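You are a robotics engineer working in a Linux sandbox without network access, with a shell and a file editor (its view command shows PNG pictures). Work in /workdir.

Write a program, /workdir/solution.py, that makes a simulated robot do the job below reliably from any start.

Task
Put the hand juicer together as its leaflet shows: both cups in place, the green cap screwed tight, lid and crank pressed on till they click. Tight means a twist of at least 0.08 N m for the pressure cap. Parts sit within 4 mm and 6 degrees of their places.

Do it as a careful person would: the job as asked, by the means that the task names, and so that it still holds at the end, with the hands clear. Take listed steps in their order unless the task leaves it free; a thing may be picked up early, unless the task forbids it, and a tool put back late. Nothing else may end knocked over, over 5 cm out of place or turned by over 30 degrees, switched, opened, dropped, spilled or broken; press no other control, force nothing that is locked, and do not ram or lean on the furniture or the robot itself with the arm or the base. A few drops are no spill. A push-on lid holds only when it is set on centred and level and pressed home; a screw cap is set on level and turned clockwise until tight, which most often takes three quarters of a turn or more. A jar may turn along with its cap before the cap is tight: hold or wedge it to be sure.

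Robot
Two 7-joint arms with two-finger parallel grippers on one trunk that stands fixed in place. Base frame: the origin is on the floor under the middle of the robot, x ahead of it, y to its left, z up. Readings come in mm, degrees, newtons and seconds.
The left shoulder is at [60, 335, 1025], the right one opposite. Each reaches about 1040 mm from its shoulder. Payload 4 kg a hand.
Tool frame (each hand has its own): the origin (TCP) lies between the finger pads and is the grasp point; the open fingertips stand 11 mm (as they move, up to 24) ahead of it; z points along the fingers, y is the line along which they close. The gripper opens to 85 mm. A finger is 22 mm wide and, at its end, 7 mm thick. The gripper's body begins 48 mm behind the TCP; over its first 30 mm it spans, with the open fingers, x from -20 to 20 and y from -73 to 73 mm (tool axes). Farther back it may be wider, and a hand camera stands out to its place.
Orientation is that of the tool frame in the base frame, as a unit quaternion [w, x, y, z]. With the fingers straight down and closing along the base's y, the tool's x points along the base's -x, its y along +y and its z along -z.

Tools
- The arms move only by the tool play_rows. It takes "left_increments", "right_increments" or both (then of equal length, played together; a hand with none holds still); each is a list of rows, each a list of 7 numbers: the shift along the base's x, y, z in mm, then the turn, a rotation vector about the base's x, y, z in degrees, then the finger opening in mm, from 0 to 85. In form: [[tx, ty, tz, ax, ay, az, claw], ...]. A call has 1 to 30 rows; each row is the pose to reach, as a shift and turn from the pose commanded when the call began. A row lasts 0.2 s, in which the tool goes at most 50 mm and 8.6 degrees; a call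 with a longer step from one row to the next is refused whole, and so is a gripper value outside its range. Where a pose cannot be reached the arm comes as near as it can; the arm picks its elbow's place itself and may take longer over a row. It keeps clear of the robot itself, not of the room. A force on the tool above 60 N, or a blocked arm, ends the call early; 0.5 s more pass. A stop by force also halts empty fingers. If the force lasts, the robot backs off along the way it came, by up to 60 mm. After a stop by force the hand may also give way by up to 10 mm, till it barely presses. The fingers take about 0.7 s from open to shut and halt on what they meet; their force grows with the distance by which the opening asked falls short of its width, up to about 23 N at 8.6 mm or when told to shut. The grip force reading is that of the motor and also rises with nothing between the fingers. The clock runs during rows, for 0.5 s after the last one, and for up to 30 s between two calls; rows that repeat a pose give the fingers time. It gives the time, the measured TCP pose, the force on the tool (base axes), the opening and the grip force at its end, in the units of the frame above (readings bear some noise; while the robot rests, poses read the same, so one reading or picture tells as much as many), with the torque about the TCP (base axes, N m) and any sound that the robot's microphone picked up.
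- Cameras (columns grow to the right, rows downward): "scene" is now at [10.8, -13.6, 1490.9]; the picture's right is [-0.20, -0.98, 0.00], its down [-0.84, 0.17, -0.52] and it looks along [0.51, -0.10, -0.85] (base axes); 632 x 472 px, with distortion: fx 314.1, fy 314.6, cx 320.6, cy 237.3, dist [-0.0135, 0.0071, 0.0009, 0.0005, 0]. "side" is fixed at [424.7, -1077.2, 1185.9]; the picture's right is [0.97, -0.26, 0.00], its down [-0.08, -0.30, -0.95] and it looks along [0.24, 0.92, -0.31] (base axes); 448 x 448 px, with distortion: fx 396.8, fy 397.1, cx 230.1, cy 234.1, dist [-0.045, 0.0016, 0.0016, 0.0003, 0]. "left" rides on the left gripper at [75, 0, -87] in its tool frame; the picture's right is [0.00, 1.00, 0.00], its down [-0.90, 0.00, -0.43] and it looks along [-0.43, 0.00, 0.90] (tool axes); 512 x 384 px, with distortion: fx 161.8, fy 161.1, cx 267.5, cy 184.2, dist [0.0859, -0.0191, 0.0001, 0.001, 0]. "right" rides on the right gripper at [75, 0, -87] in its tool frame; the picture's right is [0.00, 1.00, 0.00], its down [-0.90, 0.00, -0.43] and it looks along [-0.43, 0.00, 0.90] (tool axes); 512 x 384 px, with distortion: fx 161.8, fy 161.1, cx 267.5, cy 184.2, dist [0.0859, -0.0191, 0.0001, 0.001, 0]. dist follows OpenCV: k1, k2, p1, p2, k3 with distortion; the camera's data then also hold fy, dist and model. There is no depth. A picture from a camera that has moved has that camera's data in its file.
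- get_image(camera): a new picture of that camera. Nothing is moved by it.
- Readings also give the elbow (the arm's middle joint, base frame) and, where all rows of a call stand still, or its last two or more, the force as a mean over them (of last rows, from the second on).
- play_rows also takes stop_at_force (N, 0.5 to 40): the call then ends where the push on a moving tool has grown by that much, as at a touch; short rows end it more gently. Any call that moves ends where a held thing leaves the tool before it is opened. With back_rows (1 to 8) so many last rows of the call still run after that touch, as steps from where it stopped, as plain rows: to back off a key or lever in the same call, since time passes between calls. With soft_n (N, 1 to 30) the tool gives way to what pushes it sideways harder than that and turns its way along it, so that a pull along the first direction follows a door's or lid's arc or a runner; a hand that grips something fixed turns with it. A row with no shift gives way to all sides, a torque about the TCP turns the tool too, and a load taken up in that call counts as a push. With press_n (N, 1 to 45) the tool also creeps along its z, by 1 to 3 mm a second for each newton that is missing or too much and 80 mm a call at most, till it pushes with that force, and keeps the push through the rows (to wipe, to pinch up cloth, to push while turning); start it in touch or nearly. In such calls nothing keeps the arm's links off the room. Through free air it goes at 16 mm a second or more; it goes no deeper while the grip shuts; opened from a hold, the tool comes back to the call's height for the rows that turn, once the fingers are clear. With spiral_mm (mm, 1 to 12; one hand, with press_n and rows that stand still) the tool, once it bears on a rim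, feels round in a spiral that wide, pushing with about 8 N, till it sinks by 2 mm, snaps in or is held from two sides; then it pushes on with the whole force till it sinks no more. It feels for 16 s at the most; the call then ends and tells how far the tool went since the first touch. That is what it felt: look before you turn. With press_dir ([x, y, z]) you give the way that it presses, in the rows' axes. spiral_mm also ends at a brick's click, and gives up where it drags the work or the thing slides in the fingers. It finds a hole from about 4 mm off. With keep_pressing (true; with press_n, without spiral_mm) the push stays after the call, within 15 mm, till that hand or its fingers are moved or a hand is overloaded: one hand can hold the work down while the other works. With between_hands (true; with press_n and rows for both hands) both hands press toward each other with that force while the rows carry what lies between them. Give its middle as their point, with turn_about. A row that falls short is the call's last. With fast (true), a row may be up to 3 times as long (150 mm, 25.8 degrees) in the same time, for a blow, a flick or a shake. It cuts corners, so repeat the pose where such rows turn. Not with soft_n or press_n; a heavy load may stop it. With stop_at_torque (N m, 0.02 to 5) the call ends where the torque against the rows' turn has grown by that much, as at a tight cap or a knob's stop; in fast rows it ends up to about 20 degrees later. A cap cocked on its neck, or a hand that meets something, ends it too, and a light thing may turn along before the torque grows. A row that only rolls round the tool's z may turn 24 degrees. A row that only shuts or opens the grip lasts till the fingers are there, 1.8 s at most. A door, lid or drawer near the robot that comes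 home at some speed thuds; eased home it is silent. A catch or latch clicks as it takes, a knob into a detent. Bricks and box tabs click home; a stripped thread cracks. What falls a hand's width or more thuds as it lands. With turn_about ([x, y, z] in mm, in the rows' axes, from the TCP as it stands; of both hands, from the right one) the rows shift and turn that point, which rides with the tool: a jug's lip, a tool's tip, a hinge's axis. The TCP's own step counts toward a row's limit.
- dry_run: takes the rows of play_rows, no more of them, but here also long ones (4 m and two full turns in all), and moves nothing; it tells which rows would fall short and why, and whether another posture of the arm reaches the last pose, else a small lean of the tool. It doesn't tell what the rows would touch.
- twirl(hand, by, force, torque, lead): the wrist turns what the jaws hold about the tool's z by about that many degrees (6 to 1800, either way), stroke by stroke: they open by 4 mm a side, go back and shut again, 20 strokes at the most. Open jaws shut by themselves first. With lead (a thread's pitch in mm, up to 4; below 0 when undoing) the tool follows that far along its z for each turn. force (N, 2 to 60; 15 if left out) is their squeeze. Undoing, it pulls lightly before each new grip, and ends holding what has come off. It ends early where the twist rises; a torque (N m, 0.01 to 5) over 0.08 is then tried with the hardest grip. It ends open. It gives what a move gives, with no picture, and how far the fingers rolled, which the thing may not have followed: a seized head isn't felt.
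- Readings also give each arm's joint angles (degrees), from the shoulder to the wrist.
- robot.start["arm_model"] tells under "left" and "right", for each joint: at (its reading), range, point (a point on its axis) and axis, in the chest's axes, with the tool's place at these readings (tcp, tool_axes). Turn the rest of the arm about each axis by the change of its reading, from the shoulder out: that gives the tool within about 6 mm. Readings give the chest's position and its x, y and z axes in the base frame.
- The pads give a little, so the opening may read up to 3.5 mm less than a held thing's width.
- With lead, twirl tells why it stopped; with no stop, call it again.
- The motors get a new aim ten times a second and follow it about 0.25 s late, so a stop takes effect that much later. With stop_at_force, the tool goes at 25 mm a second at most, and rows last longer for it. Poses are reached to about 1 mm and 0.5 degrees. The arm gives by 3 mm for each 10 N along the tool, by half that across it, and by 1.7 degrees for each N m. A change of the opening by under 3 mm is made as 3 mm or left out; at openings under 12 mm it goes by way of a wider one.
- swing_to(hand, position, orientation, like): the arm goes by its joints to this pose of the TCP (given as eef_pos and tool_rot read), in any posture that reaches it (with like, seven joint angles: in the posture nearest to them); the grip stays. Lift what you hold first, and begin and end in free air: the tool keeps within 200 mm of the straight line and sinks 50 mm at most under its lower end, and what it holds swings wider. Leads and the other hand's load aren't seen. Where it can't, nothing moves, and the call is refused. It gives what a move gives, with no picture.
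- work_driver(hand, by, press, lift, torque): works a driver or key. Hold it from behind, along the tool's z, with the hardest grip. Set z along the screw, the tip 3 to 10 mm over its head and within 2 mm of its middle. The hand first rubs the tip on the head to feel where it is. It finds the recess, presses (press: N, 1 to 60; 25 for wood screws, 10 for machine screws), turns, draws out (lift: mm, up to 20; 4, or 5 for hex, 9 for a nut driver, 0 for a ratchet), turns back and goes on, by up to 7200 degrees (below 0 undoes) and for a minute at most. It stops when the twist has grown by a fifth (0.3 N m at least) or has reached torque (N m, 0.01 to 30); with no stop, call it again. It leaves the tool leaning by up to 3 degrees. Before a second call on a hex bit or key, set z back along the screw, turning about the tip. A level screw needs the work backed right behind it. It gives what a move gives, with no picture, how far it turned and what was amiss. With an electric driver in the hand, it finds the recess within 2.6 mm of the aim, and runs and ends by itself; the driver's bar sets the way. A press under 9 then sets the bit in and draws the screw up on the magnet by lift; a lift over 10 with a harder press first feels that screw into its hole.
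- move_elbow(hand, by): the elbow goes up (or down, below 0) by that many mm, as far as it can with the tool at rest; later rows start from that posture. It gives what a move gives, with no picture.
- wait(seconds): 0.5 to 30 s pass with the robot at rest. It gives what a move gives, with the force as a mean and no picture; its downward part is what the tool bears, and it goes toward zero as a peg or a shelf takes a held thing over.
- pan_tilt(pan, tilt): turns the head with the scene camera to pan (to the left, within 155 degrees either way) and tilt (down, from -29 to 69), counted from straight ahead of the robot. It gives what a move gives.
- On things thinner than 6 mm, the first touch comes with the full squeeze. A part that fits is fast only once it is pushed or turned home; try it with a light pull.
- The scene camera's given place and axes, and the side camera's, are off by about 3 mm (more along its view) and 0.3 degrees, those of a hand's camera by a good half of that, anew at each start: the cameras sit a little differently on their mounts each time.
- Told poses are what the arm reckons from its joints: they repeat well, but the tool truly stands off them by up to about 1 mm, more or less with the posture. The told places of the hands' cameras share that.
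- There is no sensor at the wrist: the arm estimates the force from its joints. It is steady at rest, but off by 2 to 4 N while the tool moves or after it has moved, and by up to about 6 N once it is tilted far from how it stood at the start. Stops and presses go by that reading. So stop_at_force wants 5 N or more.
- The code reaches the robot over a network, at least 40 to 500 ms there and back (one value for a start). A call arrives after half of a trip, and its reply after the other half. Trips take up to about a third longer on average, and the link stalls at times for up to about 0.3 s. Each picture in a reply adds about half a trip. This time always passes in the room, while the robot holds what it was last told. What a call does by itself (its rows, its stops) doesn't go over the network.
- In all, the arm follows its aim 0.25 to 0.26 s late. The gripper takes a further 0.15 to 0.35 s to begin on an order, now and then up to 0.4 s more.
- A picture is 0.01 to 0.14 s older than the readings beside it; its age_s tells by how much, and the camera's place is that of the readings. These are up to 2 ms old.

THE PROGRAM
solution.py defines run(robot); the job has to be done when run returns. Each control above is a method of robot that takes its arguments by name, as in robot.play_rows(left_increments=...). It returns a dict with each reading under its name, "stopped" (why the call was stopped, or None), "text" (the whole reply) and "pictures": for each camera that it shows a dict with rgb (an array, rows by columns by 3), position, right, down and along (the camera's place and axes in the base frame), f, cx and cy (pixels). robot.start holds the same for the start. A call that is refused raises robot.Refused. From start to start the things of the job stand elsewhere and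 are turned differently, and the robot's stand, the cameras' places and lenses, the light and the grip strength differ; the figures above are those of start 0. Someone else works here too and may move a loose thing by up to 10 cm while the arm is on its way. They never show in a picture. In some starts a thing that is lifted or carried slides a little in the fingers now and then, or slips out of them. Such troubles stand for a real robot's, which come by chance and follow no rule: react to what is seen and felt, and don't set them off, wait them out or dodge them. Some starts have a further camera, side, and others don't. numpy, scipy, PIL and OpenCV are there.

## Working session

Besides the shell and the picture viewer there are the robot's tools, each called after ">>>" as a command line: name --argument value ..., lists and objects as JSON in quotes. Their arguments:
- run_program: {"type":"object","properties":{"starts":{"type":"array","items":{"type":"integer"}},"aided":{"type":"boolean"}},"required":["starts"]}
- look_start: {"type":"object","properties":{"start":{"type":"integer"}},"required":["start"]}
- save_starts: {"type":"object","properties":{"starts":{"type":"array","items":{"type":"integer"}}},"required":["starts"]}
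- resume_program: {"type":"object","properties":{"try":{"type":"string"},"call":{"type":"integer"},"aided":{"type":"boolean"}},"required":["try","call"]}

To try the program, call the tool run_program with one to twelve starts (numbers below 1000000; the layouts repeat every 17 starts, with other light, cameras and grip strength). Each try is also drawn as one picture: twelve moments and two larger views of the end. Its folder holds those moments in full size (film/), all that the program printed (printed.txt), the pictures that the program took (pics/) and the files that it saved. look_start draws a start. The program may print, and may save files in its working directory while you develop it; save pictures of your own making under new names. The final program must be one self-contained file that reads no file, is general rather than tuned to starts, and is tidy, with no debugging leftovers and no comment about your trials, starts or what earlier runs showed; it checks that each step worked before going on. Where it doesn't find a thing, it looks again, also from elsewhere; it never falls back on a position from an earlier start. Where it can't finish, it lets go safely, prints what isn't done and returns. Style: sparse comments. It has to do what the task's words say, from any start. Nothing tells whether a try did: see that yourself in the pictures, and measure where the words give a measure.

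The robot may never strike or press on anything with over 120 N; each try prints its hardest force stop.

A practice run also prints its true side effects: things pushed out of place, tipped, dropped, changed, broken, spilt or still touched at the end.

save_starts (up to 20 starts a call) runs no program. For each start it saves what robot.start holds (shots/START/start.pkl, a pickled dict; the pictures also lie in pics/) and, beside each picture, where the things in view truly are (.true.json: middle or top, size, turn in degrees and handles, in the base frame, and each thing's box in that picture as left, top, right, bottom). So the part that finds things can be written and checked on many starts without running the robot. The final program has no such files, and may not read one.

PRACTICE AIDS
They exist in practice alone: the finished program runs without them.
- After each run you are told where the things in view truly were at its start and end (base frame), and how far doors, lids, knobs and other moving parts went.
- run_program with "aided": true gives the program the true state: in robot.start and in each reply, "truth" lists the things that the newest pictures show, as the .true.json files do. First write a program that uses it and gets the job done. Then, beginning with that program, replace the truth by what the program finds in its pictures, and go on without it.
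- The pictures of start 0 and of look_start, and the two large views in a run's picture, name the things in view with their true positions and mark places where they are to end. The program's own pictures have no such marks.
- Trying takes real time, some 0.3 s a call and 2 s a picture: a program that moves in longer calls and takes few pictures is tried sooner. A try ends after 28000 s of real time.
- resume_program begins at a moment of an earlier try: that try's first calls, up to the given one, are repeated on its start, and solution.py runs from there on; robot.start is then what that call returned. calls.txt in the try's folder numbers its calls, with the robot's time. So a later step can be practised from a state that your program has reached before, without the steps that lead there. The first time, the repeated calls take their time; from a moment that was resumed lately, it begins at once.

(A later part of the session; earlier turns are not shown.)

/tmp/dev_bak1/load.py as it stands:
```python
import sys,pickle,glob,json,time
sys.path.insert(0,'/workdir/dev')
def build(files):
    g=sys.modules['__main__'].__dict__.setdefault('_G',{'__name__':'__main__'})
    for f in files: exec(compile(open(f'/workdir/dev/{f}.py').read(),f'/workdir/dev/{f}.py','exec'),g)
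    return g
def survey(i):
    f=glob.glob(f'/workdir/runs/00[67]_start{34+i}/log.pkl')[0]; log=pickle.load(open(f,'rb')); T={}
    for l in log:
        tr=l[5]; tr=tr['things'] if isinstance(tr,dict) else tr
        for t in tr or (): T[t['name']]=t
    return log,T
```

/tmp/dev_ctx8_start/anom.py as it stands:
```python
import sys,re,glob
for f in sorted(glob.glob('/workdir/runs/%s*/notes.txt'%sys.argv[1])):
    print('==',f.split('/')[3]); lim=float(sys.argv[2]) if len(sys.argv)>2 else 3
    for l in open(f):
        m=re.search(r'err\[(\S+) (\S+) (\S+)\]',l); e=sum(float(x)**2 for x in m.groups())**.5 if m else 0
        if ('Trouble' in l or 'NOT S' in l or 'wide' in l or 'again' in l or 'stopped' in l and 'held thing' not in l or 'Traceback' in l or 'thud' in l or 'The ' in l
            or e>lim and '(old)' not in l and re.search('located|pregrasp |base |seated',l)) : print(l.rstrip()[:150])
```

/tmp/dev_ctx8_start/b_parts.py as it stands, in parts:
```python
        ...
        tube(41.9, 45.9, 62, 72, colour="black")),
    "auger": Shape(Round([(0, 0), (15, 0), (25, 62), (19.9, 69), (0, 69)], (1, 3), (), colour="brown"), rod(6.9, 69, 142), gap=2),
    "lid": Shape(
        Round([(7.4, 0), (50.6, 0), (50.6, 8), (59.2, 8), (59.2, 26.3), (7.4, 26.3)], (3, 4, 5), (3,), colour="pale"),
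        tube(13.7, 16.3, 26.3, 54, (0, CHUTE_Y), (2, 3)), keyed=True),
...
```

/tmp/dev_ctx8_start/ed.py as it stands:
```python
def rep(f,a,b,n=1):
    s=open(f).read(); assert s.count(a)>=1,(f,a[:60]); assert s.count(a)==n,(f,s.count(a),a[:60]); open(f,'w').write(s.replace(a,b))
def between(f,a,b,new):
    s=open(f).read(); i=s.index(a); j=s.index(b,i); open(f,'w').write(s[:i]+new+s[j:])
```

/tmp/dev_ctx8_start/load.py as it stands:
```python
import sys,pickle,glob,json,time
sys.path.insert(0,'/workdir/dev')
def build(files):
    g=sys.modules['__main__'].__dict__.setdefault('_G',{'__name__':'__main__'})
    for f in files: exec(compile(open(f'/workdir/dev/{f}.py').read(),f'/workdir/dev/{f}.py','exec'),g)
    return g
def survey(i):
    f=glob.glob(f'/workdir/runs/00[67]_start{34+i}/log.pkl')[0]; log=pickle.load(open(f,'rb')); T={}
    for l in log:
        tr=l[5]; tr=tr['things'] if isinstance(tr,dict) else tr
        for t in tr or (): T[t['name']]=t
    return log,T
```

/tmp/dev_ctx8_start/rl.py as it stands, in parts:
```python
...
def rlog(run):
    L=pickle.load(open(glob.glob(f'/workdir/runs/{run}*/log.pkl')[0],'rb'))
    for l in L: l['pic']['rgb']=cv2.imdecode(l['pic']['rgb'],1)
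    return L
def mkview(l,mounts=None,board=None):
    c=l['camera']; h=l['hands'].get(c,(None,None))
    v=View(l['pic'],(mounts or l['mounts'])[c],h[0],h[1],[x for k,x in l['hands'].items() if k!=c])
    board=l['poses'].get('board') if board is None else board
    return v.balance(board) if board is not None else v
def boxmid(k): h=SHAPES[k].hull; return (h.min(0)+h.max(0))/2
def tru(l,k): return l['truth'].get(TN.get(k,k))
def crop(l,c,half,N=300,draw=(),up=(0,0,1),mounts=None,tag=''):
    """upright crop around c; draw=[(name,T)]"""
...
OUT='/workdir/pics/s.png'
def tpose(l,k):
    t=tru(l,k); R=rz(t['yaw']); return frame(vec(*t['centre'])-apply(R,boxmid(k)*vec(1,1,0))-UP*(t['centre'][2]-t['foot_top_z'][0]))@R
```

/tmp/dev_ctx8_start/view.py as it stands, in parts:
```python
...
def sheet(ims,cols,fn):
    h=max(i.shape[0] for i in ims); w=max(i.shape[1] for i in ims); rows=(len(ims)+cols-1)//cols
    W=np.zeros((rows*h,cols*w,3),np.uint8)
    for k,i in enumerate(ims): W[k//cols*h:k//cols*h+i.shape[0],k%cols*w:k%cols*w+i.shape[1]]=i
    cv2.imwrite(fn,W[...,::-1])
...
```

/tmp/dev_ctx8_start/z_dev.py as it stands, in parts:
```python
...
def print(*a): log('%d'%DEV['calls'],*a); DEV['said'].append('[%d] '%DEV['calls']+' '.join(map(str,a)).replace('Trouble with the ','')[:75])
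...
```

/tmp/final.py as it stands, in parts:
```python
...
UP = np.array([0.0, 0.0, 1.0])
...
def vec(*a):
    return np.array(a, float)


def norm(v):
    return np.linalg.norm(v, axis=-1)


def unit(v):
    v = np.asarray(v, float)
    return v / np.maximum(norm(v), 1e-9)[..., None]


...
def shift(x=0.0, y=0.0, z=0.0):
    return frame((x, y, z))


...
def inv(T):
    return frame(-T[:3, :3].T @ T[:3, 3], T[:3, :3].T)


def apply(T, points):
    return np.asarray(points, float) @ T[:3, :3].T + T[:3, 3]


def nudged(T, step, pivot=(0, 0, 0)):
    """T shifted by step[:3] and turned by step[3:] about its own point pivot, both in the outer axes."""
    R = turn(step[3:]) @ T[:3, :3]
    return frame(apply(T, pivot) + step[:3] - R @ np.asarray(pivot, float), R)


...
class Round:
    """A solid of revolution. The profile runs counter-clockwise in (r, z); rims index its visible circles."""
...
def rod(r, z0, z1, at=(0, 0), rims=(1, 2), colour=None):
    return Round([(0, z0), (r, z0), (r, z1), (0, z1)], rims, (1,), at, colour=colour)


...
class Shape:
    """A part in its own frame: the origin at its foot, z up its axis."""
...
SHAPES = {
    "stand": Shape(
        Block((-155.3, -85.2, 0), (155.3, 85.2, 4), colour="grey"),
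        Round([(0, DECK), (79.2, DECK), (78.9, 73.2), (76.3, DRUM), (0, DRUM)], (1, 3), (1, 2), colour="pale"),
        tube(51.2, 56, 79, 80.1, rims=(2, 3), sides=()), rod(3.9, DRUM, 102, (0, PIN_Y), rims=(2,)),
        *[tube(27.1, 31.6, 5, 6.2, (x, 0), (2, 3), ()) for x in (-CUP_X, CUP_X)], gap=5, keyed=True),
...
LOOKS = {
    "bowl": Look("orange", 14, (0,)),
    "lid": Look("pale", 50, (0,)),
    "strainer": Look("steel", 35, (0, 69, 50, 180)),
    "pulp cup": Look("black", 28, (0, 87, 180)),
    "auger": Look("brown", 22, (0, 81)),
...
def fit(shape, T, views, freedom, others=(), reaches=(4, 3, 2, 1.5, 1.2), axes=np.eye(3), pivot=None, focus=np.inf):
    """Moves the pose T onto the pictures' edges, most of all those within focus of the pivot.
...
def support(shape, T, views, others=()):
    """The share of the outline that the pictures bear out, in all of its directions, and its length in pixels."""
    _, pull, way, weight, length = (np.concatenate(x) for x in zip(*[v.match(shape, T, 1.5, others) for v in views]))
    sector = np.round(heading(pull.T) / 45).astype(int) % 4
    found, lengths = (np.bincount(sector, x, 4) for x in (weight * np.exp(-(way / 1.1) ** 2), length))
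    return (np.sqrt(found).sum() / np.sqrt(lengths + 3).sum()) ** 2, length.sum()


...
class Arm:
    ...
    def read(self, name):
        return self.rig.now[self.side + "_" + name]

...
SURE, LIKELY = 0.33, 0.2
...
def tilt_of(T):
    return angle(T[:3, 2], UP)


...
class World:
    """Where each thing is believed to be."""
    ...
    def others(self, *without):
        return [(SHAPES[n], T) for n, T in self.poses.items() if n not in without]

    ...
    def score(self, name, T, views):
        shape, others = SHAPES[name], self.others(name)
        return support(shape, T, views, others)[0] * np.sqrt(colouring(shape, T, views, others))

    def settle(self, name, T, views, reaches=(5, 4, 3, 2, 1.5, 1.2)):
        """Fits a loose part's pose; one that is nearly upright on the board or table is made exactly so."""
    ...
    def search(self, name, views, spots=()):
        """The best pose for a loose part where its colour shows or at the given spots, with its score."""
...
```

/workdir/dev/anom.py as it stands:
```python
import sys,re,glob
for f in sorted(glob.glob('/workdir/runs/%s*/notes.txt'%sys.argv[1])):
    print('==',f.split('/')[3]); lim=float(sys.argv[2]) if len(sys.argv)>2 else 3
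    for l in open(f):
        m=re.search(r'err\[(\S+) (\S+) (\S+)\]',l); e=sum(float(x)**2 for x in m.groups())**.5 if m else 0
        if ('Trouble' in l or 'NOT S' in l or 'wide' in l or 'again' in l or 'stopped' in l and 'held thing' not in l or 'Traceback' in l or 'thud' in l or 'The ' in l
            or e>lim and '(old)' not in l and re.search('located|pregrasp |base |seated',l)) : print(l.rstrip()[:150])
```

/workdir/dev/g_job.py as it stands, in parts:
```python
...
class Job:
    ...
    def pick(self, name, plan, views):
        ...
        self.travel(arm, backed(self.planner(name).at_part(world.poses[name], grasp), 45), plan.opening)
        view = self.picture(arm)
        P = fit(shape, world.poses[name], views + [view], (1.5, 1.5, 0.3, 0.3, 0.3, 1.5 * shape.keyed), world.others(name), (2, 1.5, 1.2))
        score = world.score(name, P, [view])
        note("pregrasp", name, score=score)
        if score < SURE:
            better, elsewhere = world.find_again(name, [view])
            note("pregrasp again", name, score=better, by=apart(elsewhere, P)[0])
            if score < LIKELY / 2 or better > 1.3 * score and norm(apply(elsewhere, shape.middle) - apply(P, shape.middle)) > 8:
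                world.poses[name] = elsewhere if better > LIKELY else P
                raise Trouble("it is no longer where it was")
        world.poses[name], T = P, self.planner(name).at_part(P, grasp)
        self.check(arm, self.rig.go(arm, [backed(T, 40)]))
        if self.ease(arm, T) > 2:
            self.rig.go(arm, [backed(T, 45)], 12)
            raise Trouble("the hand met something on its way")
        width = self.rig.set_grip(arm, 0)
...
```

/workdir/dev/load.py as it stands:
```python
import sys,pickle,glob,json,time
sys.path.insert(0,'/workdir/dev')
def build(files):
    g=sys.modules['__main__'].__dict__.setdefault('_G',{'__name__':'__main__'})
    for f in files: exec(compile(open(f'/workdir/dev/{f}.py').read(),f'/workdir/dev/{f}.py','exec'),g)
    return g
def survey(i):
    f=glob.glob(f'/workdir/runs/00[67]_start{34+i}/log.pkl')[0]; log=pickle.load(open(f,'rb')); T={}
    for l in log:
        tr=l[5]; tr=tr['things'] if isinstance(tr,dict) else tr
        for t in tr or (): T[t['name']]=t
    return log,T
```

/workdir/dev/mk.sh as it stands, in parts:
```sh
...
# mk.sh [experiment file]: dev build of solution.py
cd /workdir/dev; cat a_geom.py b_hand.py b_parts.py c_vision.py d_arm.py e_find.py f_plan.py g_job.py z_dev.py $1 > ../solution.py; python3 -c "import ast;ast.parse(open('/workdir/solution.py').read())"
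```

```bash
cd /workdir/runs; grep -B8 -A8 "NOT SEATED strainer" 037_start157/notes.txt | cut -c1-190; cd ../dev; cat rl.py
```

```text
317 562s gripped strainer: width=5.30 expected=4.50 err[-0.3 1.1 -0.2] tilt 0:0
319 564s in hand strainer: support=[0.72 514.6] moved=[0.40 0.09 -0.46 0.03 -0.43 0.18] err[-0.3 0.9 -0.4] tilt 0:0
   [320] move_elbow right
327 572s track stand: share=0.68 length=1402.23 err[0.2 -0.2 -1.0] tilt 0:0 yaw -0.3
327 572s in hand strainer: support=[0.65 1179.7] moved=[-0.34 -0.11 0.25 -0.40 -0.12 -0.15] err[0.8 -0.4 0.0] tilt 0:1
327 572s base bowl: eyes=2 err[-0.5 -0.1 0.2] tilt 0:0 yaw -0.0
330 583s lowered strainer: left=0.87 force=[1.4 -0.40 0.60] err[-0.4 0.0 -0.1] tilt 0:1
335 588s track stand: share=0.66 length=1454.89 err[0.2 -0.2 -1.0] tilt 0:0 yaw -0.3
335 588s NOT SEATED strainer: share=0.64 off=[-2.9 2.3 1.2] tilt=0.76 yaw=-0.00 err[0.6 0.0 1.3] tilt 1:0
   [338] swing_to right
344 602s located strainer: score=0.70 by=1.70 err[-0.0 -0.6 -0.1] tilt 0:0
344 602s track stand: share=0.61 length=1515.10 err[0.2 -0.2 -1.0] tilt 0:0 yaw -0.3
344 602s seated strainer: share=0.75 off=[-0.31 0.41 -0.59] tilt=0.34 yaw=0.00 err[-0.0 -0.4 0.2] tilt 0:0
351 609s located auger: score=0.43 by=0.30 err[-0.2 0.4 -0.1] tilt 0:0
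351 609s plan auger: arm=left kind=[0 0 0] cost=0.73 final=True opening=35.80 goal=[509.5 96.2 850.2] err[-0.2 0.4 -0.1] tilt 0:0
357 621s pregrasp auger: score=0.30 err[-0.2 0.4 -0.1] tilt 0:0
357 621s pregrasp again auger: score=0.38 by=3.41 err[-0.2 0.4 -0.1] tilt 0:0
"""helpers to reload a run's log"""
import os; os.environ['OMP_NUM_THREADS']=os.environ['OPENBLAS_NUM_THREADS']='1'
from load import *
G=build(['a_geom','b_hand','b_parts','c_vision','d_arm','e_find','f_plan','g_job']); globals().update({k:v for k,v in G.items() if k!='__name__'})
cv2.setNumThreads(1)
from view import sheet,label,virt,proj
TN={'bowl':'juicer bowl','lid':'juicer lid','seal':'seal ring','cap':'pressure cap','stand':'juicer stand','board':'juicer board','leaflet':'juicer leaflet'}
def rlog(run):
    L=pickle.load(open(glob.glob(f'/workdir/runs/{run}*/log.pkl')[0],'rb'))
    for l in L: l['pic']['rgb']=cv2.imdecode(l['pic']['rgb'],1)
    return L
def mkview(l,mounts=None,board=None):
    c=l['camera']; h=l['hands'].get(c,(None,None))
    v=View(l['pic'],(mounts or l['mounts'])[c],h[0],h[1],[x for k,x in l['hands'].items() if k!=c])
    board=l['poses'].get('board') if board is None else board
    return v.balance(board) if board is not None else v
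def boxmid(k): h=SHAPES[k].hull; return (h.min(0)+h.max(0))/2
def tru(l,k): return l['truth'].get(TN.get(k,k))
def crop(l,c,half,N=300,draw=(),up=(0,0,1),mounts=None,tag=''):
    """upright crop around c; draw=[(name,T)]"""
    P=dict(l['pic']); v=mkview(l,mounts); Q=v.pose
    P.update(position=Q[:3,3],right=Q[:3,0],down=Q[:3,1],along=Q[:3,2],cx=P['cx']-.5,cy=P['cy']-.5)
    a=unit(vec(*c)-Q[:3,3]); up=vec(*up)
    if abs(a@up)>.97: up=vec(1,0,0)
    W=virt(P,c,half,N,up); im=W['rgb'].copy()
    for (n,T),col in zip(draw,itertools.cycle([(0,255,255),(255,0,255),(255,255,0)])):
        p=SHAPES[n].edges(apply(inv(T),v.eye))[0]
        for u in proj(W,apply(T,p)):
            if abs(u).max()<5000: cv2.circle(im,(int(u[0]*16),int(u[1]*16)),12,col,-1,cv2.LINE_AA,4)
    return label(im,'%d %s %s'%(l['call'],l['camera'][0],tag))
OUT='/workdir/pics/s.png'
def tpose(l,k):
    t=tru(l,k); R=rz(t['yaw']); return frame(vec(*t['centre'])-apply(R,boxmid(k)*vec(1,1,0))-UP*(t['centre'][2]-t['foot_top_z'][0]))@R
```

```bash
cd /workdir/dev; cat > t.py <<'EOF'
from rl import *
L=rlog('037_start166'); ims=[]
for l in L:
    if l['call'] in(327,330,335,348,360,363) or 326<l['call']<331:
        T=l['poses']['auger']; c=apply(T,(0,0,60)); ims+= [crop(l,c,70,300,[('auger',T)])]
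L=rlog('037_start153')
for l in L:
    if l['call'] in(344,):
        T=l['poses']['auger']; c=apply(T,(0,0,60)); ims+= [crop(l,c,70,300,[('auger',T)])]
sheet(ims,4,OUT)
EOF
python3 t.py
```

```text
(no output)
```

View /workdir/pics/s.png

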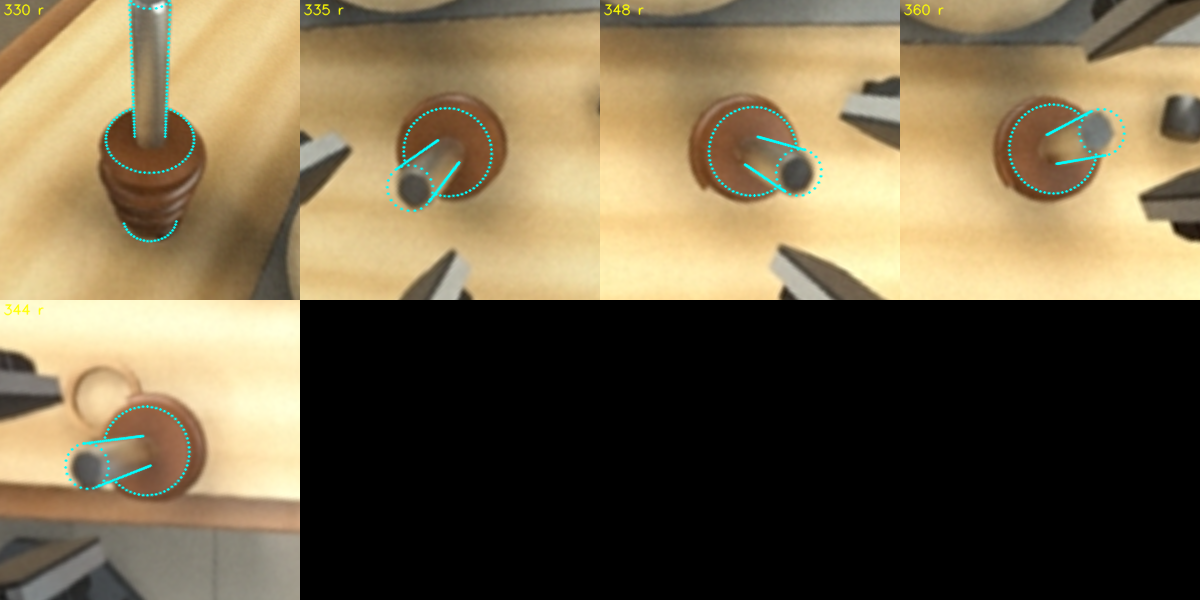

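```bash
cd /workdir/dev; cat > t.py <<'EOF'
from rl import *
import re
data=[]
for d in sorted(glob.glob('/workdir/runs/03[37]_*')):
    N=open(d+'/notes.txt').read()
    loc=[int(c) for c in re.findall(r'^(\d+) \S+ located auger',N,re.M)][:1]; pre=[int(c) for c in re.findall(r'^(\d+) \S+ pregrasp auger',N,re.M)][:1]
    L=rlog(d.split('/')[-1]); i=[k for k,l in enumerate(L) if l['call']==loc[0]][0]; j=[k for k,l in enumerate(L) if l['call']==pre[0]][0]
    data.append([L[i-1],L[i],L[j]])
pickle.dump(data,open('/tmp/auger.pkl','wb'))
EOF
python3 t.py; cat > t.py <<'EOF'
from rl import *
data=pickle.load(open('/tmp/auger.pkl','rb'))
V=[[mkview(l) for l in d] for d in data]
def test(tag,shape):
    SHAPES['auger']=shape; R=[]
    for d,v in zip(data,V):
        w=World(); w.poses=dict(d[2]['poses']); T0=tpose(d[1],'auger')
        if tru(d[1],'auger')['tilt']>3 or norm(vec(*tru(d[1],'auger')['centre'])-tru(d[2],'auger')['centre'])>2: continue
        T=w.settle('auger',shift(1,-1,0)@T0,v[:2]); s=w.score('auger',T,v[:2])
        P=fit(shape,T,v,(1.5,1.5,.3,.3,.3,0),w.others('auger'),(2,1.5,1.2)); s2=w.score('auger',P,v[2:])
        R.append([s,s2,*(apply(P,(0,0,122))-apply(T0,(0,0,122))),tilt_of(P)])
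    R=np.array(R); print(tag,len(R),'score %.2f min %.2f | pre %.2f min %.2f | rms'%(R[:,0].mean(),R[:,0].min(),R[:,1].mean(),R[:,1].min()),np.sqrt((R[:,2:]**2).mean(0)).round(2),R[:,4].mean().round(2))
body=lambda rims=(1,3),r=25:Round([(0, 0), (15, 0), (r, 62), (19.9, 69), (0, 69)], rims, (), colour="brown")
test('old',Shape(body(),rod(6.9,69,142),gap=2))
for r,z,c in((5.3,142,140),(5.0,142,140),(5.6,142,140.5),(5.3,143,141)):
    test('ch %s %s'%(r,z),Shape(body(),Round([(0,69),(6.9,69),(6.9,c),(r,z),(0,z)],(1,3),(1,)),gap=2))
for r in (23,24,25): test('rim %s'%r,Shape(body((1,2,3),r),Round([(0,69),(6.9,69),(6.9,140),(5.3,142),(0,142)],(1,3),(1,)),gap=2))
EOF
python3 t.py
```

```text
old 21 score 0.42 min 0.36 | pre 0.31 min 0.11 | rms [0.66 1.1  1.11 0.9 ] -0.83
ch 5.3 142 21 score 0.50 min 0.44 | pre 0.40 min 0.19 | rms [0.55 0.67 0.46 0.11] -0.3
ch 5.0 142 21 score 0.50 min 0.44 | pre 0.41 min 0.19 | rms [0.55 0.68 0.42 0.11] -0.26
ch 5.6 142 21 score 0.48 min 0.41 | pre 0.38 min 0.17 | rms [0.55 0.69 0.56 0.17] -0.36
ch 5.3 143 21 score 0.49 min 0.43 | pre 0.39 min 0.16 | rms [0.54 0.67 1.07 0.24] -0.82
rim 23 21 score 0.47 min 0.38 | pre 0.39 min 0.27 | rms [0.56 0.67 0.23 0.11] -0.1
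rim 24 21 score 0.48 min 0.40 | pre 0.41 min 0.30 | rms [0.57 0.71 0.26 0.12] -0.17
rim 25 21 score 0.46 min 0.40 | pre 0.41 min 0.30 | rms [0.53 0.67 0.59 0.22] -0.45
```

```bash
cd /workdir/dev; cat > t.py <<'EOF'
from rl import *
import re,types
data=[]
for d in sorted(glob.glob('/workdir/runs/03[37]_*')):
    N=open(d+'/notes.txt').read(); L=rlog(d.split('/')[-1])
    c=[int(c) for c in re.findall(r'^(\d+) \S+ in hand auger',N,re.M)][-1]; s=[int(c) for c in re.findall(r'^(\d+) \S+ seated auger',N,re.M)][-1]
    i=[k for k,l in enumerate(L) if l['call']==c][0]; j=[k for k,l in enumerate(L) if l['call']==s][0]
    data.append([L[i-1],L[i],L[j-1],L[j]])
V=[[mkview(l) for l in d] for d in data]
def test(tag,shape):
    SHAPES['auger']=shape; R=[]
    for d,v in zip(data,V):
        w=World(); w.poses=dict(d[1]['poses']); tool=d[0]['hands'][d[0]['camera']][0]
        P=fit(shape,w.poses['auger'],v[:2],(2,1,2,1.5,3,1.5),w.others('auger'),(4,3,2,1.5,1.2),tool[:3,:3],vec(0,0,122))
        t=tru(d[1],'auger'); e=apply(P,boxmid('auger'))-t['centre']
        w.poses=dict(d[3]['poses']); Q=fit(shape,w.poses['auger'],v[2:],(3,3,2,2,2,0),w.others('auger')); e2=apply(Q,boxmid('auger'))-tru(d[3],'auger')['centre']
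        R.append([support(shape,P,v[:2],w.others('auger'))[0],support(shape,Q,v[2:],w.others('auger'))[0],*e,tilt_of(P)-t['tilt'],*e2,tilt_of(Q)])
    R=np.array(R); print(tag,len(R),R[:,:2].mean(0).round(2),R[:,:2].min(0).round(2),'rms',np.sqrt((R[:,2:]**2).mean(0)).round(2),'max',np.abs(R[:,2:]).max(0).round(1))
body=lambda rims=(1,3),r=25:Round([(0, 0), (15, 0), (r, 62), (19.9, 69), (0, 69)], rims, (), colour="brown")
sh=Round([(0,69),(6.9,69),(6.9,140),(5.2,142),(0,142)],(1,3),(1,))
test('old',Shape(body(),rod(6.9,69,142),gap=2)); test('ch ',Shape(body(),sh,gap=2)); test('rim',Shape(body((1,2,3),24),sh,gap=2))
EOF
python3 t.py
```

```text
Traceback (most recent call last):
  File "/workdir/dev/t.py", line 7, in <module>
    i=[k for k,l in enumerate(L) if l['call']==c][0]; j=[k for k,l in enumerate(L) if l['call']==s][0]
                                                        ~~~~~~~~~~~~~~~~~~~~~~~~~~~~~~~~~~~~~~~~~~~^^^
IndexError: list index out of range
```

```bash
cd /workdir/dev; sed -i "s/j=\[k for k,l in enumerate(L) if l\['call'\]==s\]\[0\]/j=[k for k,l in enumerate(L) if l['call']<=s][-1]/" t.py; python3 t.py
```

```text
old 21 [0.46 0.5 ] [0.28 0.41] rms [1.64 1.18 4.12 1.17 0.49 0.57 0.42 0.65] max [5.1 4.1 9.2 3.3 0.9 1.4 1.1 1.2]
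ch  21 [0.48 0.54] [0.25 0.45] rms [1.62 1.22 3.72 0.94 0.49 0.56 0.42 0.46] max [5.1 4.2 9.4 3.3 0.9 1.4 1.1 0.9]
rim 21 [0.42 0.51] [0.28 0.44] rms [1.48 1.24 3.74 1.04 0.47 0.65 0.47 0.51] max [5.2 4.3 7.9 3.3 1.  1.5 1.1 1.2]
```

```bash
cd /workdir/runs; for d in 03[37]_*; do grep "in hand auger\|lowered auger" $d/notes.txt | tail -3 | sed 's/.*support=.\([0-9.]*\).*moved=\(.*\)/\1 \2/; s/.*lowered auger//; s/force.*err/err/' | tr '\n' '|' | cut -c1-220; echo; done
```

```text
0.52 [1.5 -0.07 0.12 0.01 -2.0 0.00] err[0.2 0.2 0.0] tilt 2:0|0.58 [-0.80 -0.58 0.73 -0.67 0.25 -0.12] err[-0.3 -0.3 -0.3] tilt 1:2|: left=0.73 err[-0.2 0.2 0.2] tilt 0:1|

0.50 [0.85 -0.28 0.10 -0.11 -2.0 -0.02] err[0.6 1.1 -0.8] tilt 2:1|0.56 [-0.55 -0.43 0.27 -0.18 0.24 -0.03] err[-0.4 0.8 -0.7] tilt 1:2|: left=0.45 err[-0.4 0.5 -1.3] tilt 0:1|

0.51 [-2.4 0.14 4.4 -0.06 1.0 0.00] err[-2.2 -0.8 -5.7] tilt 2:1|0.32 [-2.1 0.64 2.1 0.22 1.2 -0.01] err[-2.7 -1.2 -8.1] tilt 1:1|: left=0.49 err[-3.3 -0.8 -7.6] tilt 0:2|

0.52 [-0.00 -0.11 0.60 -0.07 0.12 -0.01] err[0.9 -0.1 -0.7] tilt 2:0|0.48 [0.14 -0.25 0.09 0.02 -0.93 0.00] err[0.5 -0.5 -0.2] tilt 1:2|: left=0.53 err[0.1 -0.4 -0.3] tilt 0:0|

0.67 [-0.94 0.24 1.3 -0.00 -0.19 -0.00] err[1.0 -0.2 -2.2] tilt 0:1|0.55 [-0.86 -0.79 -1.1 -1.2 1.8 0.02] err[0.1 0.4 -0.9] tilt 2:0|: left=0.80 err[0.0 0.4 -1.0] tilt 0:2|

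0.44 [5.1 -0.09 -0.98 1.0 2.7 0.27] err[0.6 7.2 0.7] tilt 4:1|0.50 [-3.1 -0.21 0.87 -0.97 -5.5 -0.25] err[-0.5 0.6 -0.7] tilt 5:4|: left=0.94 err[0.7 1.1 -0.6] tilt 0:0|

0.37 [4.0 0.29 -1.5 -1.2 0.61 -0.25] err[1.2 -3.4 -0.7] tilt 2:1|0.50 [-4.1 -0.02 -0.17 1.5 0.74 0.28] err[-0.1 0.1 -0.9] tilt 2:1|: left=0.66 err[0.0 -0.4 -1.4] tilt 0:1|

0.50 [-0.01 0.04 0.90 0.24 0.02 0.03] err[-0.3 0.1 -2.9] tilt 0:1|0.56 [-0.49 0.37 -2.4 0.28 0.03 0.02] err[-0.7 -0.0 -0.5] tilt 0:0|: left=1.17 err[-0.9 -0.0 -1.0] tilt 0:0|

0.50 [-1.0 -0.17 1.9 -0.14 1.1 0.00] err[-1.0 0.9 -3.8] tilt 1:0|0.60 [0.42 0.90 -3.4 1.0 0.67 -0.03] err[0.3 -0.0 -0.8] tilt 1:1|: left=0.47 err[0.3 0.2 0.2] tilt 0:2|

0.43 [-0.16 0.08 -0.51 -0.36 1.4 -0.05] err[-0.2 -0.2 0.7] tilt 0:1|0.50 [0.05 -0.28 1.4 -0.31 -0.29 -0.04] err[0.9 -1.0 0.9] tilt 0:1|: left=1.07 err[0.9 -1.3 -0.1] tilt 0:1|

0.53 [-1.8 0.62 5.2 0.15 -0.37 0.02] err[0.8 0.7 -0.8] tilt 2:0|0.49 [0.96 0.73 -0.02 1.5 -0.67 0.23] err[-0.9 -0.5 -6.9] tilt 0:1|: left=0.64 err[-0.6 -0.0 -6.0] tilt 0:2|

0.42 [0.37 0.07 -0.77 0.17 0.35 -0.00] err[0.2 -0.2 -1.8] tilt 1:0|0.43 [-2.8 -0.98 0.84 -1.0 1.3 0.02] err[-0.2 0.0 -0.0] tilt 0:2|: left=0.98 err[0.1 -2.1 -1.6] tilt 0:2|

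0.67 [0.43 -0.33 -0.78 0.15 1.1 -0.00] err[0.2 0.6 -0.7] tilt 0:0|0.48 [-1.2 0.22 0.82 -0.50 0.08 0.01] err[1.1 -0.7 0.9] tilt 0:1|: left=0.61 err[-1.5 1.1 -0.4] tilt 0:0|

0.48 [-2.4 0.49 4.9 -0.11 0.73 0.00] err[-0.2 -0.1 -0.1] tilt 0:0|0.47 [0.86 1.0 1.6 1.5 0.07 -0.02] err[-0.6 -1.3 -5.4] tilt 0:0|: left=1.11 err[0.1 -0.5 -6.9] tilt 0:2|

0.46 [-0.58 0.05 -0.05 -0.05 0.18 -0.01] err[0.3 0.2 -1.0] tilt 2:0|0.55 [3.8 -0.53 -0.02 -0.38 -3.8 -0.06] err[-0.0 -0.2 0.2] tilt 0:2|: left=1.12 err[0.1 0.8 0.1] tilt 0:1|

0.42 [-1.6 -0.38 3.8 -0.52 -0.08 -0.00] err[0.2 -0.1 -0.8] tilt 1:0|0.49 [-3.1 -1.5 1.8 -1.5 3.0 0.03] err[0.7 -1.3 -4.0] tilt 0:1|: left=0.56 err[-0.3 -3.3 -6.1] tilt 0:3|

0.50 [0.10 0.22 -0.28 0.43 -0.09 0.00] err[0.7 -0.2 -0.8] tilt 1:0|0.60 [-0.64 -0.88 0.99 -0.80 0.34 0.00] err[-0.5 -0.1 -0.7] tilt 0:2|: left=0.85 err[-0.6 -1.4 -0.5] tilt 0:1|

0.57 [0.09 0.03 2.4 0.26 0.73 -0.00] err[-0.8 0.1 -0.9] tilt 0:0|0.43 [-0.18 -0.60 -3.7 -0.44 0.52 0.01] err[-0.1 -0.2 -3.7] tilt 1:1|: left=1.20 err[-0.0 0.1 0.5] tilt 0:0|

0.53 [-0.60 -0.13 -0.39 -0.32 1.3 -0.09] err[-0.2 -1.0 0.5] tilt 0:1|0.45 [-1.3 0.85 7.2 1.1 -1.5 0.30] err[0.4 -0.2 0.2] tilt 0:2|: left=0.74 err[0.4 -1.2 -6.5] tilt 0:1|

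0.47 [-1.1 -0.07 5.7 0.68 -0.58 0.15] err[-0.2 0.9 -1.1] tilt 2:0|0.50 [1.7 1.2 -0.61 0.87 -1.6 0.21] err[-0.8 1.3 -7.8] tilt 0:1|: left=0.30 err[-0.5 0.4 -6.2] tilt 0:1|

0.52 [2.4 -0.16 8.9 0.48 1.3 -0.00] err[-0.1 0.7 20.0] tilt 1:1|0.38 [-1.7 0.23 10.4 0.05 -0.04 -0.00] err[-2.1 -2.3 10.8] tilt 0:1|: left=0.86 err[-0.7 -0.3 0.2] tilt 0:0|
```

```bash
cd /workdir/dev; cat > t.py <<'EOF'
from rl import *
import re,types
data=[]
for d in sorted(glob.glob('/workdir/runs/03[37]_*')):
    N=open(d+'/notes.txt').read(); L=rlog(d.split('/')[-1])
    cs=[int(c) for c in re.findall(r'^(\d+) \S+ in hand auger',N,re.M)][-2:]
    i,j=[[k for k,l in enumerate(L) if l['call']==c][0] for c in cs]
    data.append([L[i],L[j-1],L[j]])
pickle.dump(data,open('/tmp/auger2.pkl','wb'))
EOF
python3 t.py; cat > t.py <<'EOF'
from rl import *
data=pickle.load(open('/tmp/auger2.pkl','rb'))
V=[[mkview(l) for l in d] for d in data]
def in_hand(shape,P0,tool,views,others,pen):
    pivot=vec(0,0,122); f=lambda P:fit(shape,P,views,(2,1,2,1.5,3,1.5),others,(4,3,2,1.5,1.2),tool[:3,:3],pivot)
    tries=[(norm(s)+abs(w),f(nudged(P0,np.r_[s,tool[:3,1]*w],pivot))) for s in(0*UP,-6*UP,5*tool[:3,0],-5*tool[:3,0]) for w in(0,-10,10)]
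    return f(max(tries,key=lambda t:support(shape,t[1],views,others)[0]-pen*t[0])[1])
def test(a):
    tag,shape,pen=M[a]; SHAPES['auger']=shape; R=[]
    for d,v in zip(data,V):
        w=World(); w.poses=dict(d[0]['poses']); side=d[0]['camera']; t1,t2=d[0]['hands'][side][0],d[2]['hands'][side][0]
        P=in_hand(shape,w.poses['auger'],t1,v[:1],w.others('auger'),pen); e1=apply(P,boxmid('auger'))-tru(d[0],'auger')['centre']
        Q=in_hand(shape,t2@inv(t1)@P,t2,v[1:],w.others('auger'),pen); e2=apply(Q,boxmid('auger'))-tru(d[2],'auger')['centre']
        R.append([norm(e1[:2]),e1[2],norm(e2[:2]),e2[2]])
    return tag+'\n'+'\n'.join(' '.join('%4.1f'%x for x in r) for r in np.array(R).T)
body=lambda rims=(1,3),r=25:Round([(0, 0), (15, 0), (r, 62), (19.9, 69), (0, 69)], rims, (), colour="brown")
sh=Round([(0,69),(6.9,69),(6.9,140),(5.2,142),(0,142)],(1,3),(1,))
M=[('old',Shape(body(),rod(6.9,69,142),gap=2),.003),('ch',Shape(body(),sh,gap=2),.003),('rim',Shape(body((1,2,3),24),sh,gap=2),.003)]
from multiprocessing import Pool
for r in Pool(2).imap(test,range(len(M))): print(r)
EOF
python3 t.py
```

```text
old
 0.3  1.3  2.4  0.9  1.0  7.2  3.7  0.3  1.3  1.4  1.1  0.5  1.1  1.8  0.4  1.5  0.6  0.7  0.6  0.8  3.3
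 0.0 -0.8 -5.7 -0.7 -2.2  0.7 -0.7 -2.9 -3.8  1.2 -6.3 -1.0  0.1 -5.0 -1.0 -4.6 -0.5 -3.4  0.7 -6.9 11.1
 0.4  0.9  1.7  1.1  0.4  0.7  0.2  1.2  0.2  1.5  0.8  0.4  0.2  0.8  0.1  0.4  0.5  1.8  0.5  1.3  1.3
-0.2 -0.7 -7.3 -5.8 -0.6 -0.8 -0.9 -5.7 -0.6 -0.3 -6.8 -0.8 -0.1 -6.5  0.2 -1.2 -0.5 -5.5 -1.1 -6.1  0.5
ch
 0.4  1.2  1.5  0.9  0.7  0.6  8.5  0.6  1.0  1.0  1.1  0.5  0.6  1.0  0.4  0.4  0.5  0.9  0.7  1.5  3.3
-1.6 -2.2 -2.5 -2.4 -0.7 -7.2 -3.2 -1.8 -2.0 -4.6 -2.2 -1.3 -1.5 -1.7 -2.8 -1.1 -1.3 -1.5 -0.3 -2.0 11.1
 0.1  1.1  1.4  1.5  0.4  1.0  0.6  0.7  0.3  1.0  0.6  0.9  0.2  0.2  0.1  0.4  0.4  0.4  0.9  1.3  1.4
-0.5 -0.8 -0.6 -0.2 -0.6 -6.1 -0.8 -0.5 -0.7 -6.3 -1.5 -1.3 -0.1 -1.1 -0.1 -0.8 -0.0  0.3 -0.9 -0.2  0.9
rim
 0.3  1.1  1.5  3.5  0.6  1.2  2.7  1.0  0.5  5.1  4.3  0.4  1.0  1.6  2.9  0.3  0.8  1.2  0.6  4.8  4.4
-2.1 -2.0 -1.9 -1.4 -0.6 -7.0 -2.8 -2.2 -1.0  1.7 -0.5 -1.2 -0.8 -0.2 -1.6 -0.6 -0.5 -1.0 -0.5  1.4 12.7
 0.2  1.0  1.5  0.9  0.5  1.0  0.4  0.8  0.4  1.7  1.0  0.4  0.6  0.2  0.3  0.5  1.1  1.2  0.6  1.3  3.4
-0.4 -0.8 -0.6 -0.6 -0.4 -11.1 -0.8 -0.5 -0.3 -0.2 -0.9  0.4 -0.1 -1.1  1.1 -0.7  0.2  0.7  0.4 -0.2 11.0
```

```bash
cd /workdir/dev; cat > t.py <<'EOF'
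from ed import *
rep('b_parts.py','''    "auger": Shape(Round([(0, 0), (15, 0), (25, 62), (19.9, 69), (0, 69)], (1, 3), (), colour="brown"), rod(6.9, 69, 142), gap=2),''',
'''    "auger": Shape(
        Round([(0, 0), (15, 0), (25, 62), (19.9, 69), (0, 69)], (1, 3), (), colour="brown"),
        Round([(0, 69), (6.9, 69), (6.9, 140), (5.2, 142), (0, 142)], (1, 3), (1,)), gap=2),''')
rep('g_job.py','''            if score < LIKELY / 2 or better > 1.3 * score and norm(apply(elsewhere, shape.middle) - apply(P, shape.middle)) > 8:''',
'''            here, there = (apply(Q, shape.middle) - view.eye for Q in (P, elsewhere))
            if score < LIKELY / 2 or better > 1.3 * score and norm(np.cross(there, unit(here))) > 7:''')
EOF
python3 t.py; python3 anom.py 037 2>&1 | cut -c1-160 | tail -n +71; cd ../runs; grep -h "in hand" 03[37]_*/notes.txt | grep -v "(old)" | python3 -c "
import sys,re,collections,numpy as np
D=collections.defaultdict(list)
for l in sys.stdin:
    m=re.search(r'in hand (.*?): support=\[(\S+) (\S+)\].*err\[(\S+) (\S+) (\S+)\] tilt (\d+):(\d+)',l)
    if m: D[m[1]].append([float(x) for x in m.groups()[1:]])
for k,v in D.items():
    v=np.array(v); xy=np.hypot(v[:,2],v[:,3]); print(k,len(v),'supp %.2f min %.2f'%(v[:,0].mean(),v[:,0].min()),'xy>2.5: %d'%(xy>2.5).sum(),'z>3: %d'%(abs(v[:,4])>3).sum(),'tilt>4: %d'%(abs(v[:,5]-v[:,6])>4).sum())
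"
```

```text
343 560s located auger: score=0.41 by=6.47 err[-0.5 -0.7 -2.9] tilt 0:0
348 565s pregrasp auger: score=0.22 err[-0.5 -0.7 -2.9] tilt 0:0
348 565s pregrasp again auger: score=0.33 by=8.91 err[-0.5 -0.7 -2.9] tilt 0:0
348 Trouble with the auger: it is no longer where it was.
360 579s pregrasp again auger: score=0.39 by=5.79 err[-0.9 1.5 -0.9] tilt 2:0
== 037_start169
355 696s pregrasp again lid: score=0.35 by=0.19 err[0.7 -0.6 -1.0] tilt 10:10 yaw -1.0
481 927s seated crank: share=0.53 off=[-0.19 0.14 1.7] tilt=4.56 yaw=0.28 err[2.0 -0.1 2.4] tilt 0:6 yaw 0.0
pulp cup 46 supp 0.70 min 0.48 xy>2.5: 0 z>3: 1 tilt>4: 0
juice cup 50 supp 0.49 min 0.28 xy>2.5: 0 z>3: 2 tilt>4: 0
bowl 42 supp 0.59 min 0.46 xy>2.5: 0 z>3: 1 tilt>4: 0
cap 57 supp 0.55 min 0.39 xy>2.5: 1 z>3: 4 tilt>4: 4
seal 46 supp 0.54 min 0.37 xy>2.5: 11 z>3: 19 tilt>4: 2
strainer 61 supp 0.62 min 0.19 xy>2.5: 1 z>3: 3 tilt>4: 4
auger 43 supp 0.50 min 0.32 xy>2.5: 4 z>3: 10 tilt>4: 0
lid 45 supp 0.66 min 0.52 xy>2.5: 0 z>3: 0 tilt>4: 0
pusher 42 supp 0.53 min 0.42 xy>2.5: 0 z>3: 0 tilt>4: 0
crank 96 supp 0.62 min 0.00 xy>2.5: 13 z>3: 2 tilt>4: 1
```

```bash
cd /workdir/dev; cat > t.py <<'EOF'
from tplan import *
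import re
for i in range(17):
    P,M,T=pickle.load(open(f'world{i}.pkl','rb'))
    b=apply(inv(T),P['board'][:3,3]); print(i,'board in table',b[:2].round(),'table front x %.0f'%(T[0,3]-350),' edge gaps',{k[:3]:int(min(vec(600,350)-np.abs(apply(inv(T),apply(P[k],SHAPES[k].middle)))[:2])) for k in LOOKS})
EOF
python3 t.py; cd ../runs; for f in 034_*/notes.txt; do grep -A12 "DROPPED" $f | grep "DROPPED\|wide" | python3 -c "
import sys,re,numpy as np
last=None;o=[]
for l in sys.stdin:
    m=re.search(r'DROPPED (.*) at \[(.*)\]',l)
    if m: last=m[1],np.array(m[2].split(),float); continue
    m=re.search(r'wide (.*): score=(\S+) at=\[(.*?)\]',l)
    if m and last and m[1]==last[0]:
        p=np.array(m[3].split(),float); o.append('%s h%d d%d'%(last[0][:4],last[1][2]-752,np.hypot(*(p-last[1])[:2]))+('?' if float(m[2])<.25 else '')); last=None
print(', '.join(o))"; done
```

```text
0 board in table [  59. -155.] table front x 436  edge gaps {'bow': 290, 'lid': 155, 'str': 259, 'pul': 51, 'aug': 50, 'sea': 76, 'pus': 41, 'cra': 47, 'cap': 339, 'jui': 110}
1 board in table [  21. -142.] table front x 432  edge gaps {'bow': 184, 'lid': 147, 'str': 301, 'pul': 85, 'aug': 55, 'sea': 247, 'pus': 146, 'cra': 57, 'cap': 332, 'jui': 289}
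2 board in table [  87. -137.] table front x 384  edge gaps {'bow': 132, 'lid': 149, 'str': 291, 'pul': 89, 'aug': 47, 'sea': 85, 'pus': 346, 'cra': 248, 'cap': 328, 'jui': 179}
3 board in table [ -22. -161.] table front x 284  edge gaps {'bow': 214, 'lid': 146, 'str': 276, 'pul': 28, 'aug': 207, 'sea': 319, 'pus': 68, 'cra': 64, 'cap': 323, 'jui': 276}
4 board in table [ -32. -146.] table front x 284  edge gaps {'bow': 162, 'lid': 252, 'str': 279, 'pul': 141, 'aug': 127, 'sea': 92, 'pus': 334, 'cra': 324, 'cap': 278, 'jui': 45}
5 board in table [ -35. -158.] table front x 432  edge gaps {'bow': 207, 'lid': 195, 'str': 325, 'pul': 70, 'aug': 67, 'sea': 42, 'pus': 69, 'cra': 67, 'cap': 199, 'jui': 178}
6 board in table [ -29. -139.] table front x 284  edge gaps {'bow': 167, 'lid': 202, 'str': 325, 'pul': 334, 'aug': 60, 'sea': 36, 'pus': 92, 'cra': 72, 'cap': 247, 'jui': 187}
7 board in table [  28. -133.] table front x 332  edge gaps {'bow': 219, 'lid': 220, 'str': 308, 'pul': 88, 'aug': 68, 'sea': 55, 'pus': 131, 'cra': 28, 'cap': 323, 'jui': 73}
8 board in table [  37. -134.] table front x 336  edge gaps {'bow': 129, 'lid': 183, 'str': 324, 'pul': 83, 'aug': 111, 'sea': 89, 'pus': 342, 'cra': 73, 'cap': 271, 'jui': 5}
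9 board in table [  17. -166.] table front x 384  edge gaps {'bow': 204, 'lid': 220, 'str': 280, 'pul': 43, 'aug': 120, 'sea': 62, 'pus': 336, 'cra': 63, 'cap': 94, 'jui': 100}
10 board in table [ -17. -141.] table front x 336  edge gaps {'bow': 190, 'lid': 196, 'str': 327, 'pul': 53, 'aug': 81, 'sea': 30, 'pus': 204, 'cra': 23, 'cap': 349, 'jui': 89}
11 board in table [ -21. -138.] table front x 284  edge gaps {'bow': 210, 'lid': 275, 'str': 250, 'pul': 79, 'aug': 161, 'sea': 82, 'pus': 127, 'cra': 68, 'cap': 151, 'jui': 228}
12 board in table [  24. -121.] table front x 432  edge gaps {'bow': 225, 'lid': 197, 'str': 238, 'pul': 107, 'aug': 78, 'sea': 66, 'pus': 235, 'cra': 46, 'cap': 328, 'jui': 87}
13 board in table [ -42. -143.] table front x 332  edge gaps {'bow': 201, 'lid': 201, 'str': 297, 'pul': 250, 'aug': 183, 'sea': 84, 'pus': 44, 'cra': 186, 'cap': 173, 'jui': 99}
14 board in table [ -53. -135.] table front x 384  edge gaps {'bow': 142, 'lid': 247, 'str': 347, 'pul': 266, 'aug': 92, 'sea': 191, 'pus': 100, 'cra': 74, 'cap': 301, 'jui': 109}
15 board in table [  53. -153.] table front x 332  edge gaps {'bow': 147, 'lid': 172, 'str': 229, 'pul': 68, 'aug': 67, 'sea': 173, 'pus': 69, 'cra': 345, 'cap': 48, 'jui': 166}
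16 board in table [ -49. -143.] table front x 384  edge gaps {'bow': 158, 'lid': 218, 'str': 345, 'pul': 56, 'aug': 168, 'sea': 78, 'pus': 86, 'cra': 164, 'cap': 348, 'jui': 77}
juic h97 d91, stra h199 d18, auge h201 d17, cran h58 d100
bowl h87 d123, seal h195 d47, stra h199 d38, auge h193 d212?
bowl h88 d120, stra h199 d95, auge h158 d3, cran h275 d42
pulp h99 d56, bowl h125 d45, seal h193 d41, auge h196 d105
juic h98 d43
pulp h97 d39, seal h195 d107, auge h199 d80?, push h242 d2
seal h192 d22, auge h197 d21, push h158 d1, cran h33 d40
pulp h98 d73, juic h99 d125, bowl h87 d118, lid h201 d18, push h197 d4, cran h117 d86
```

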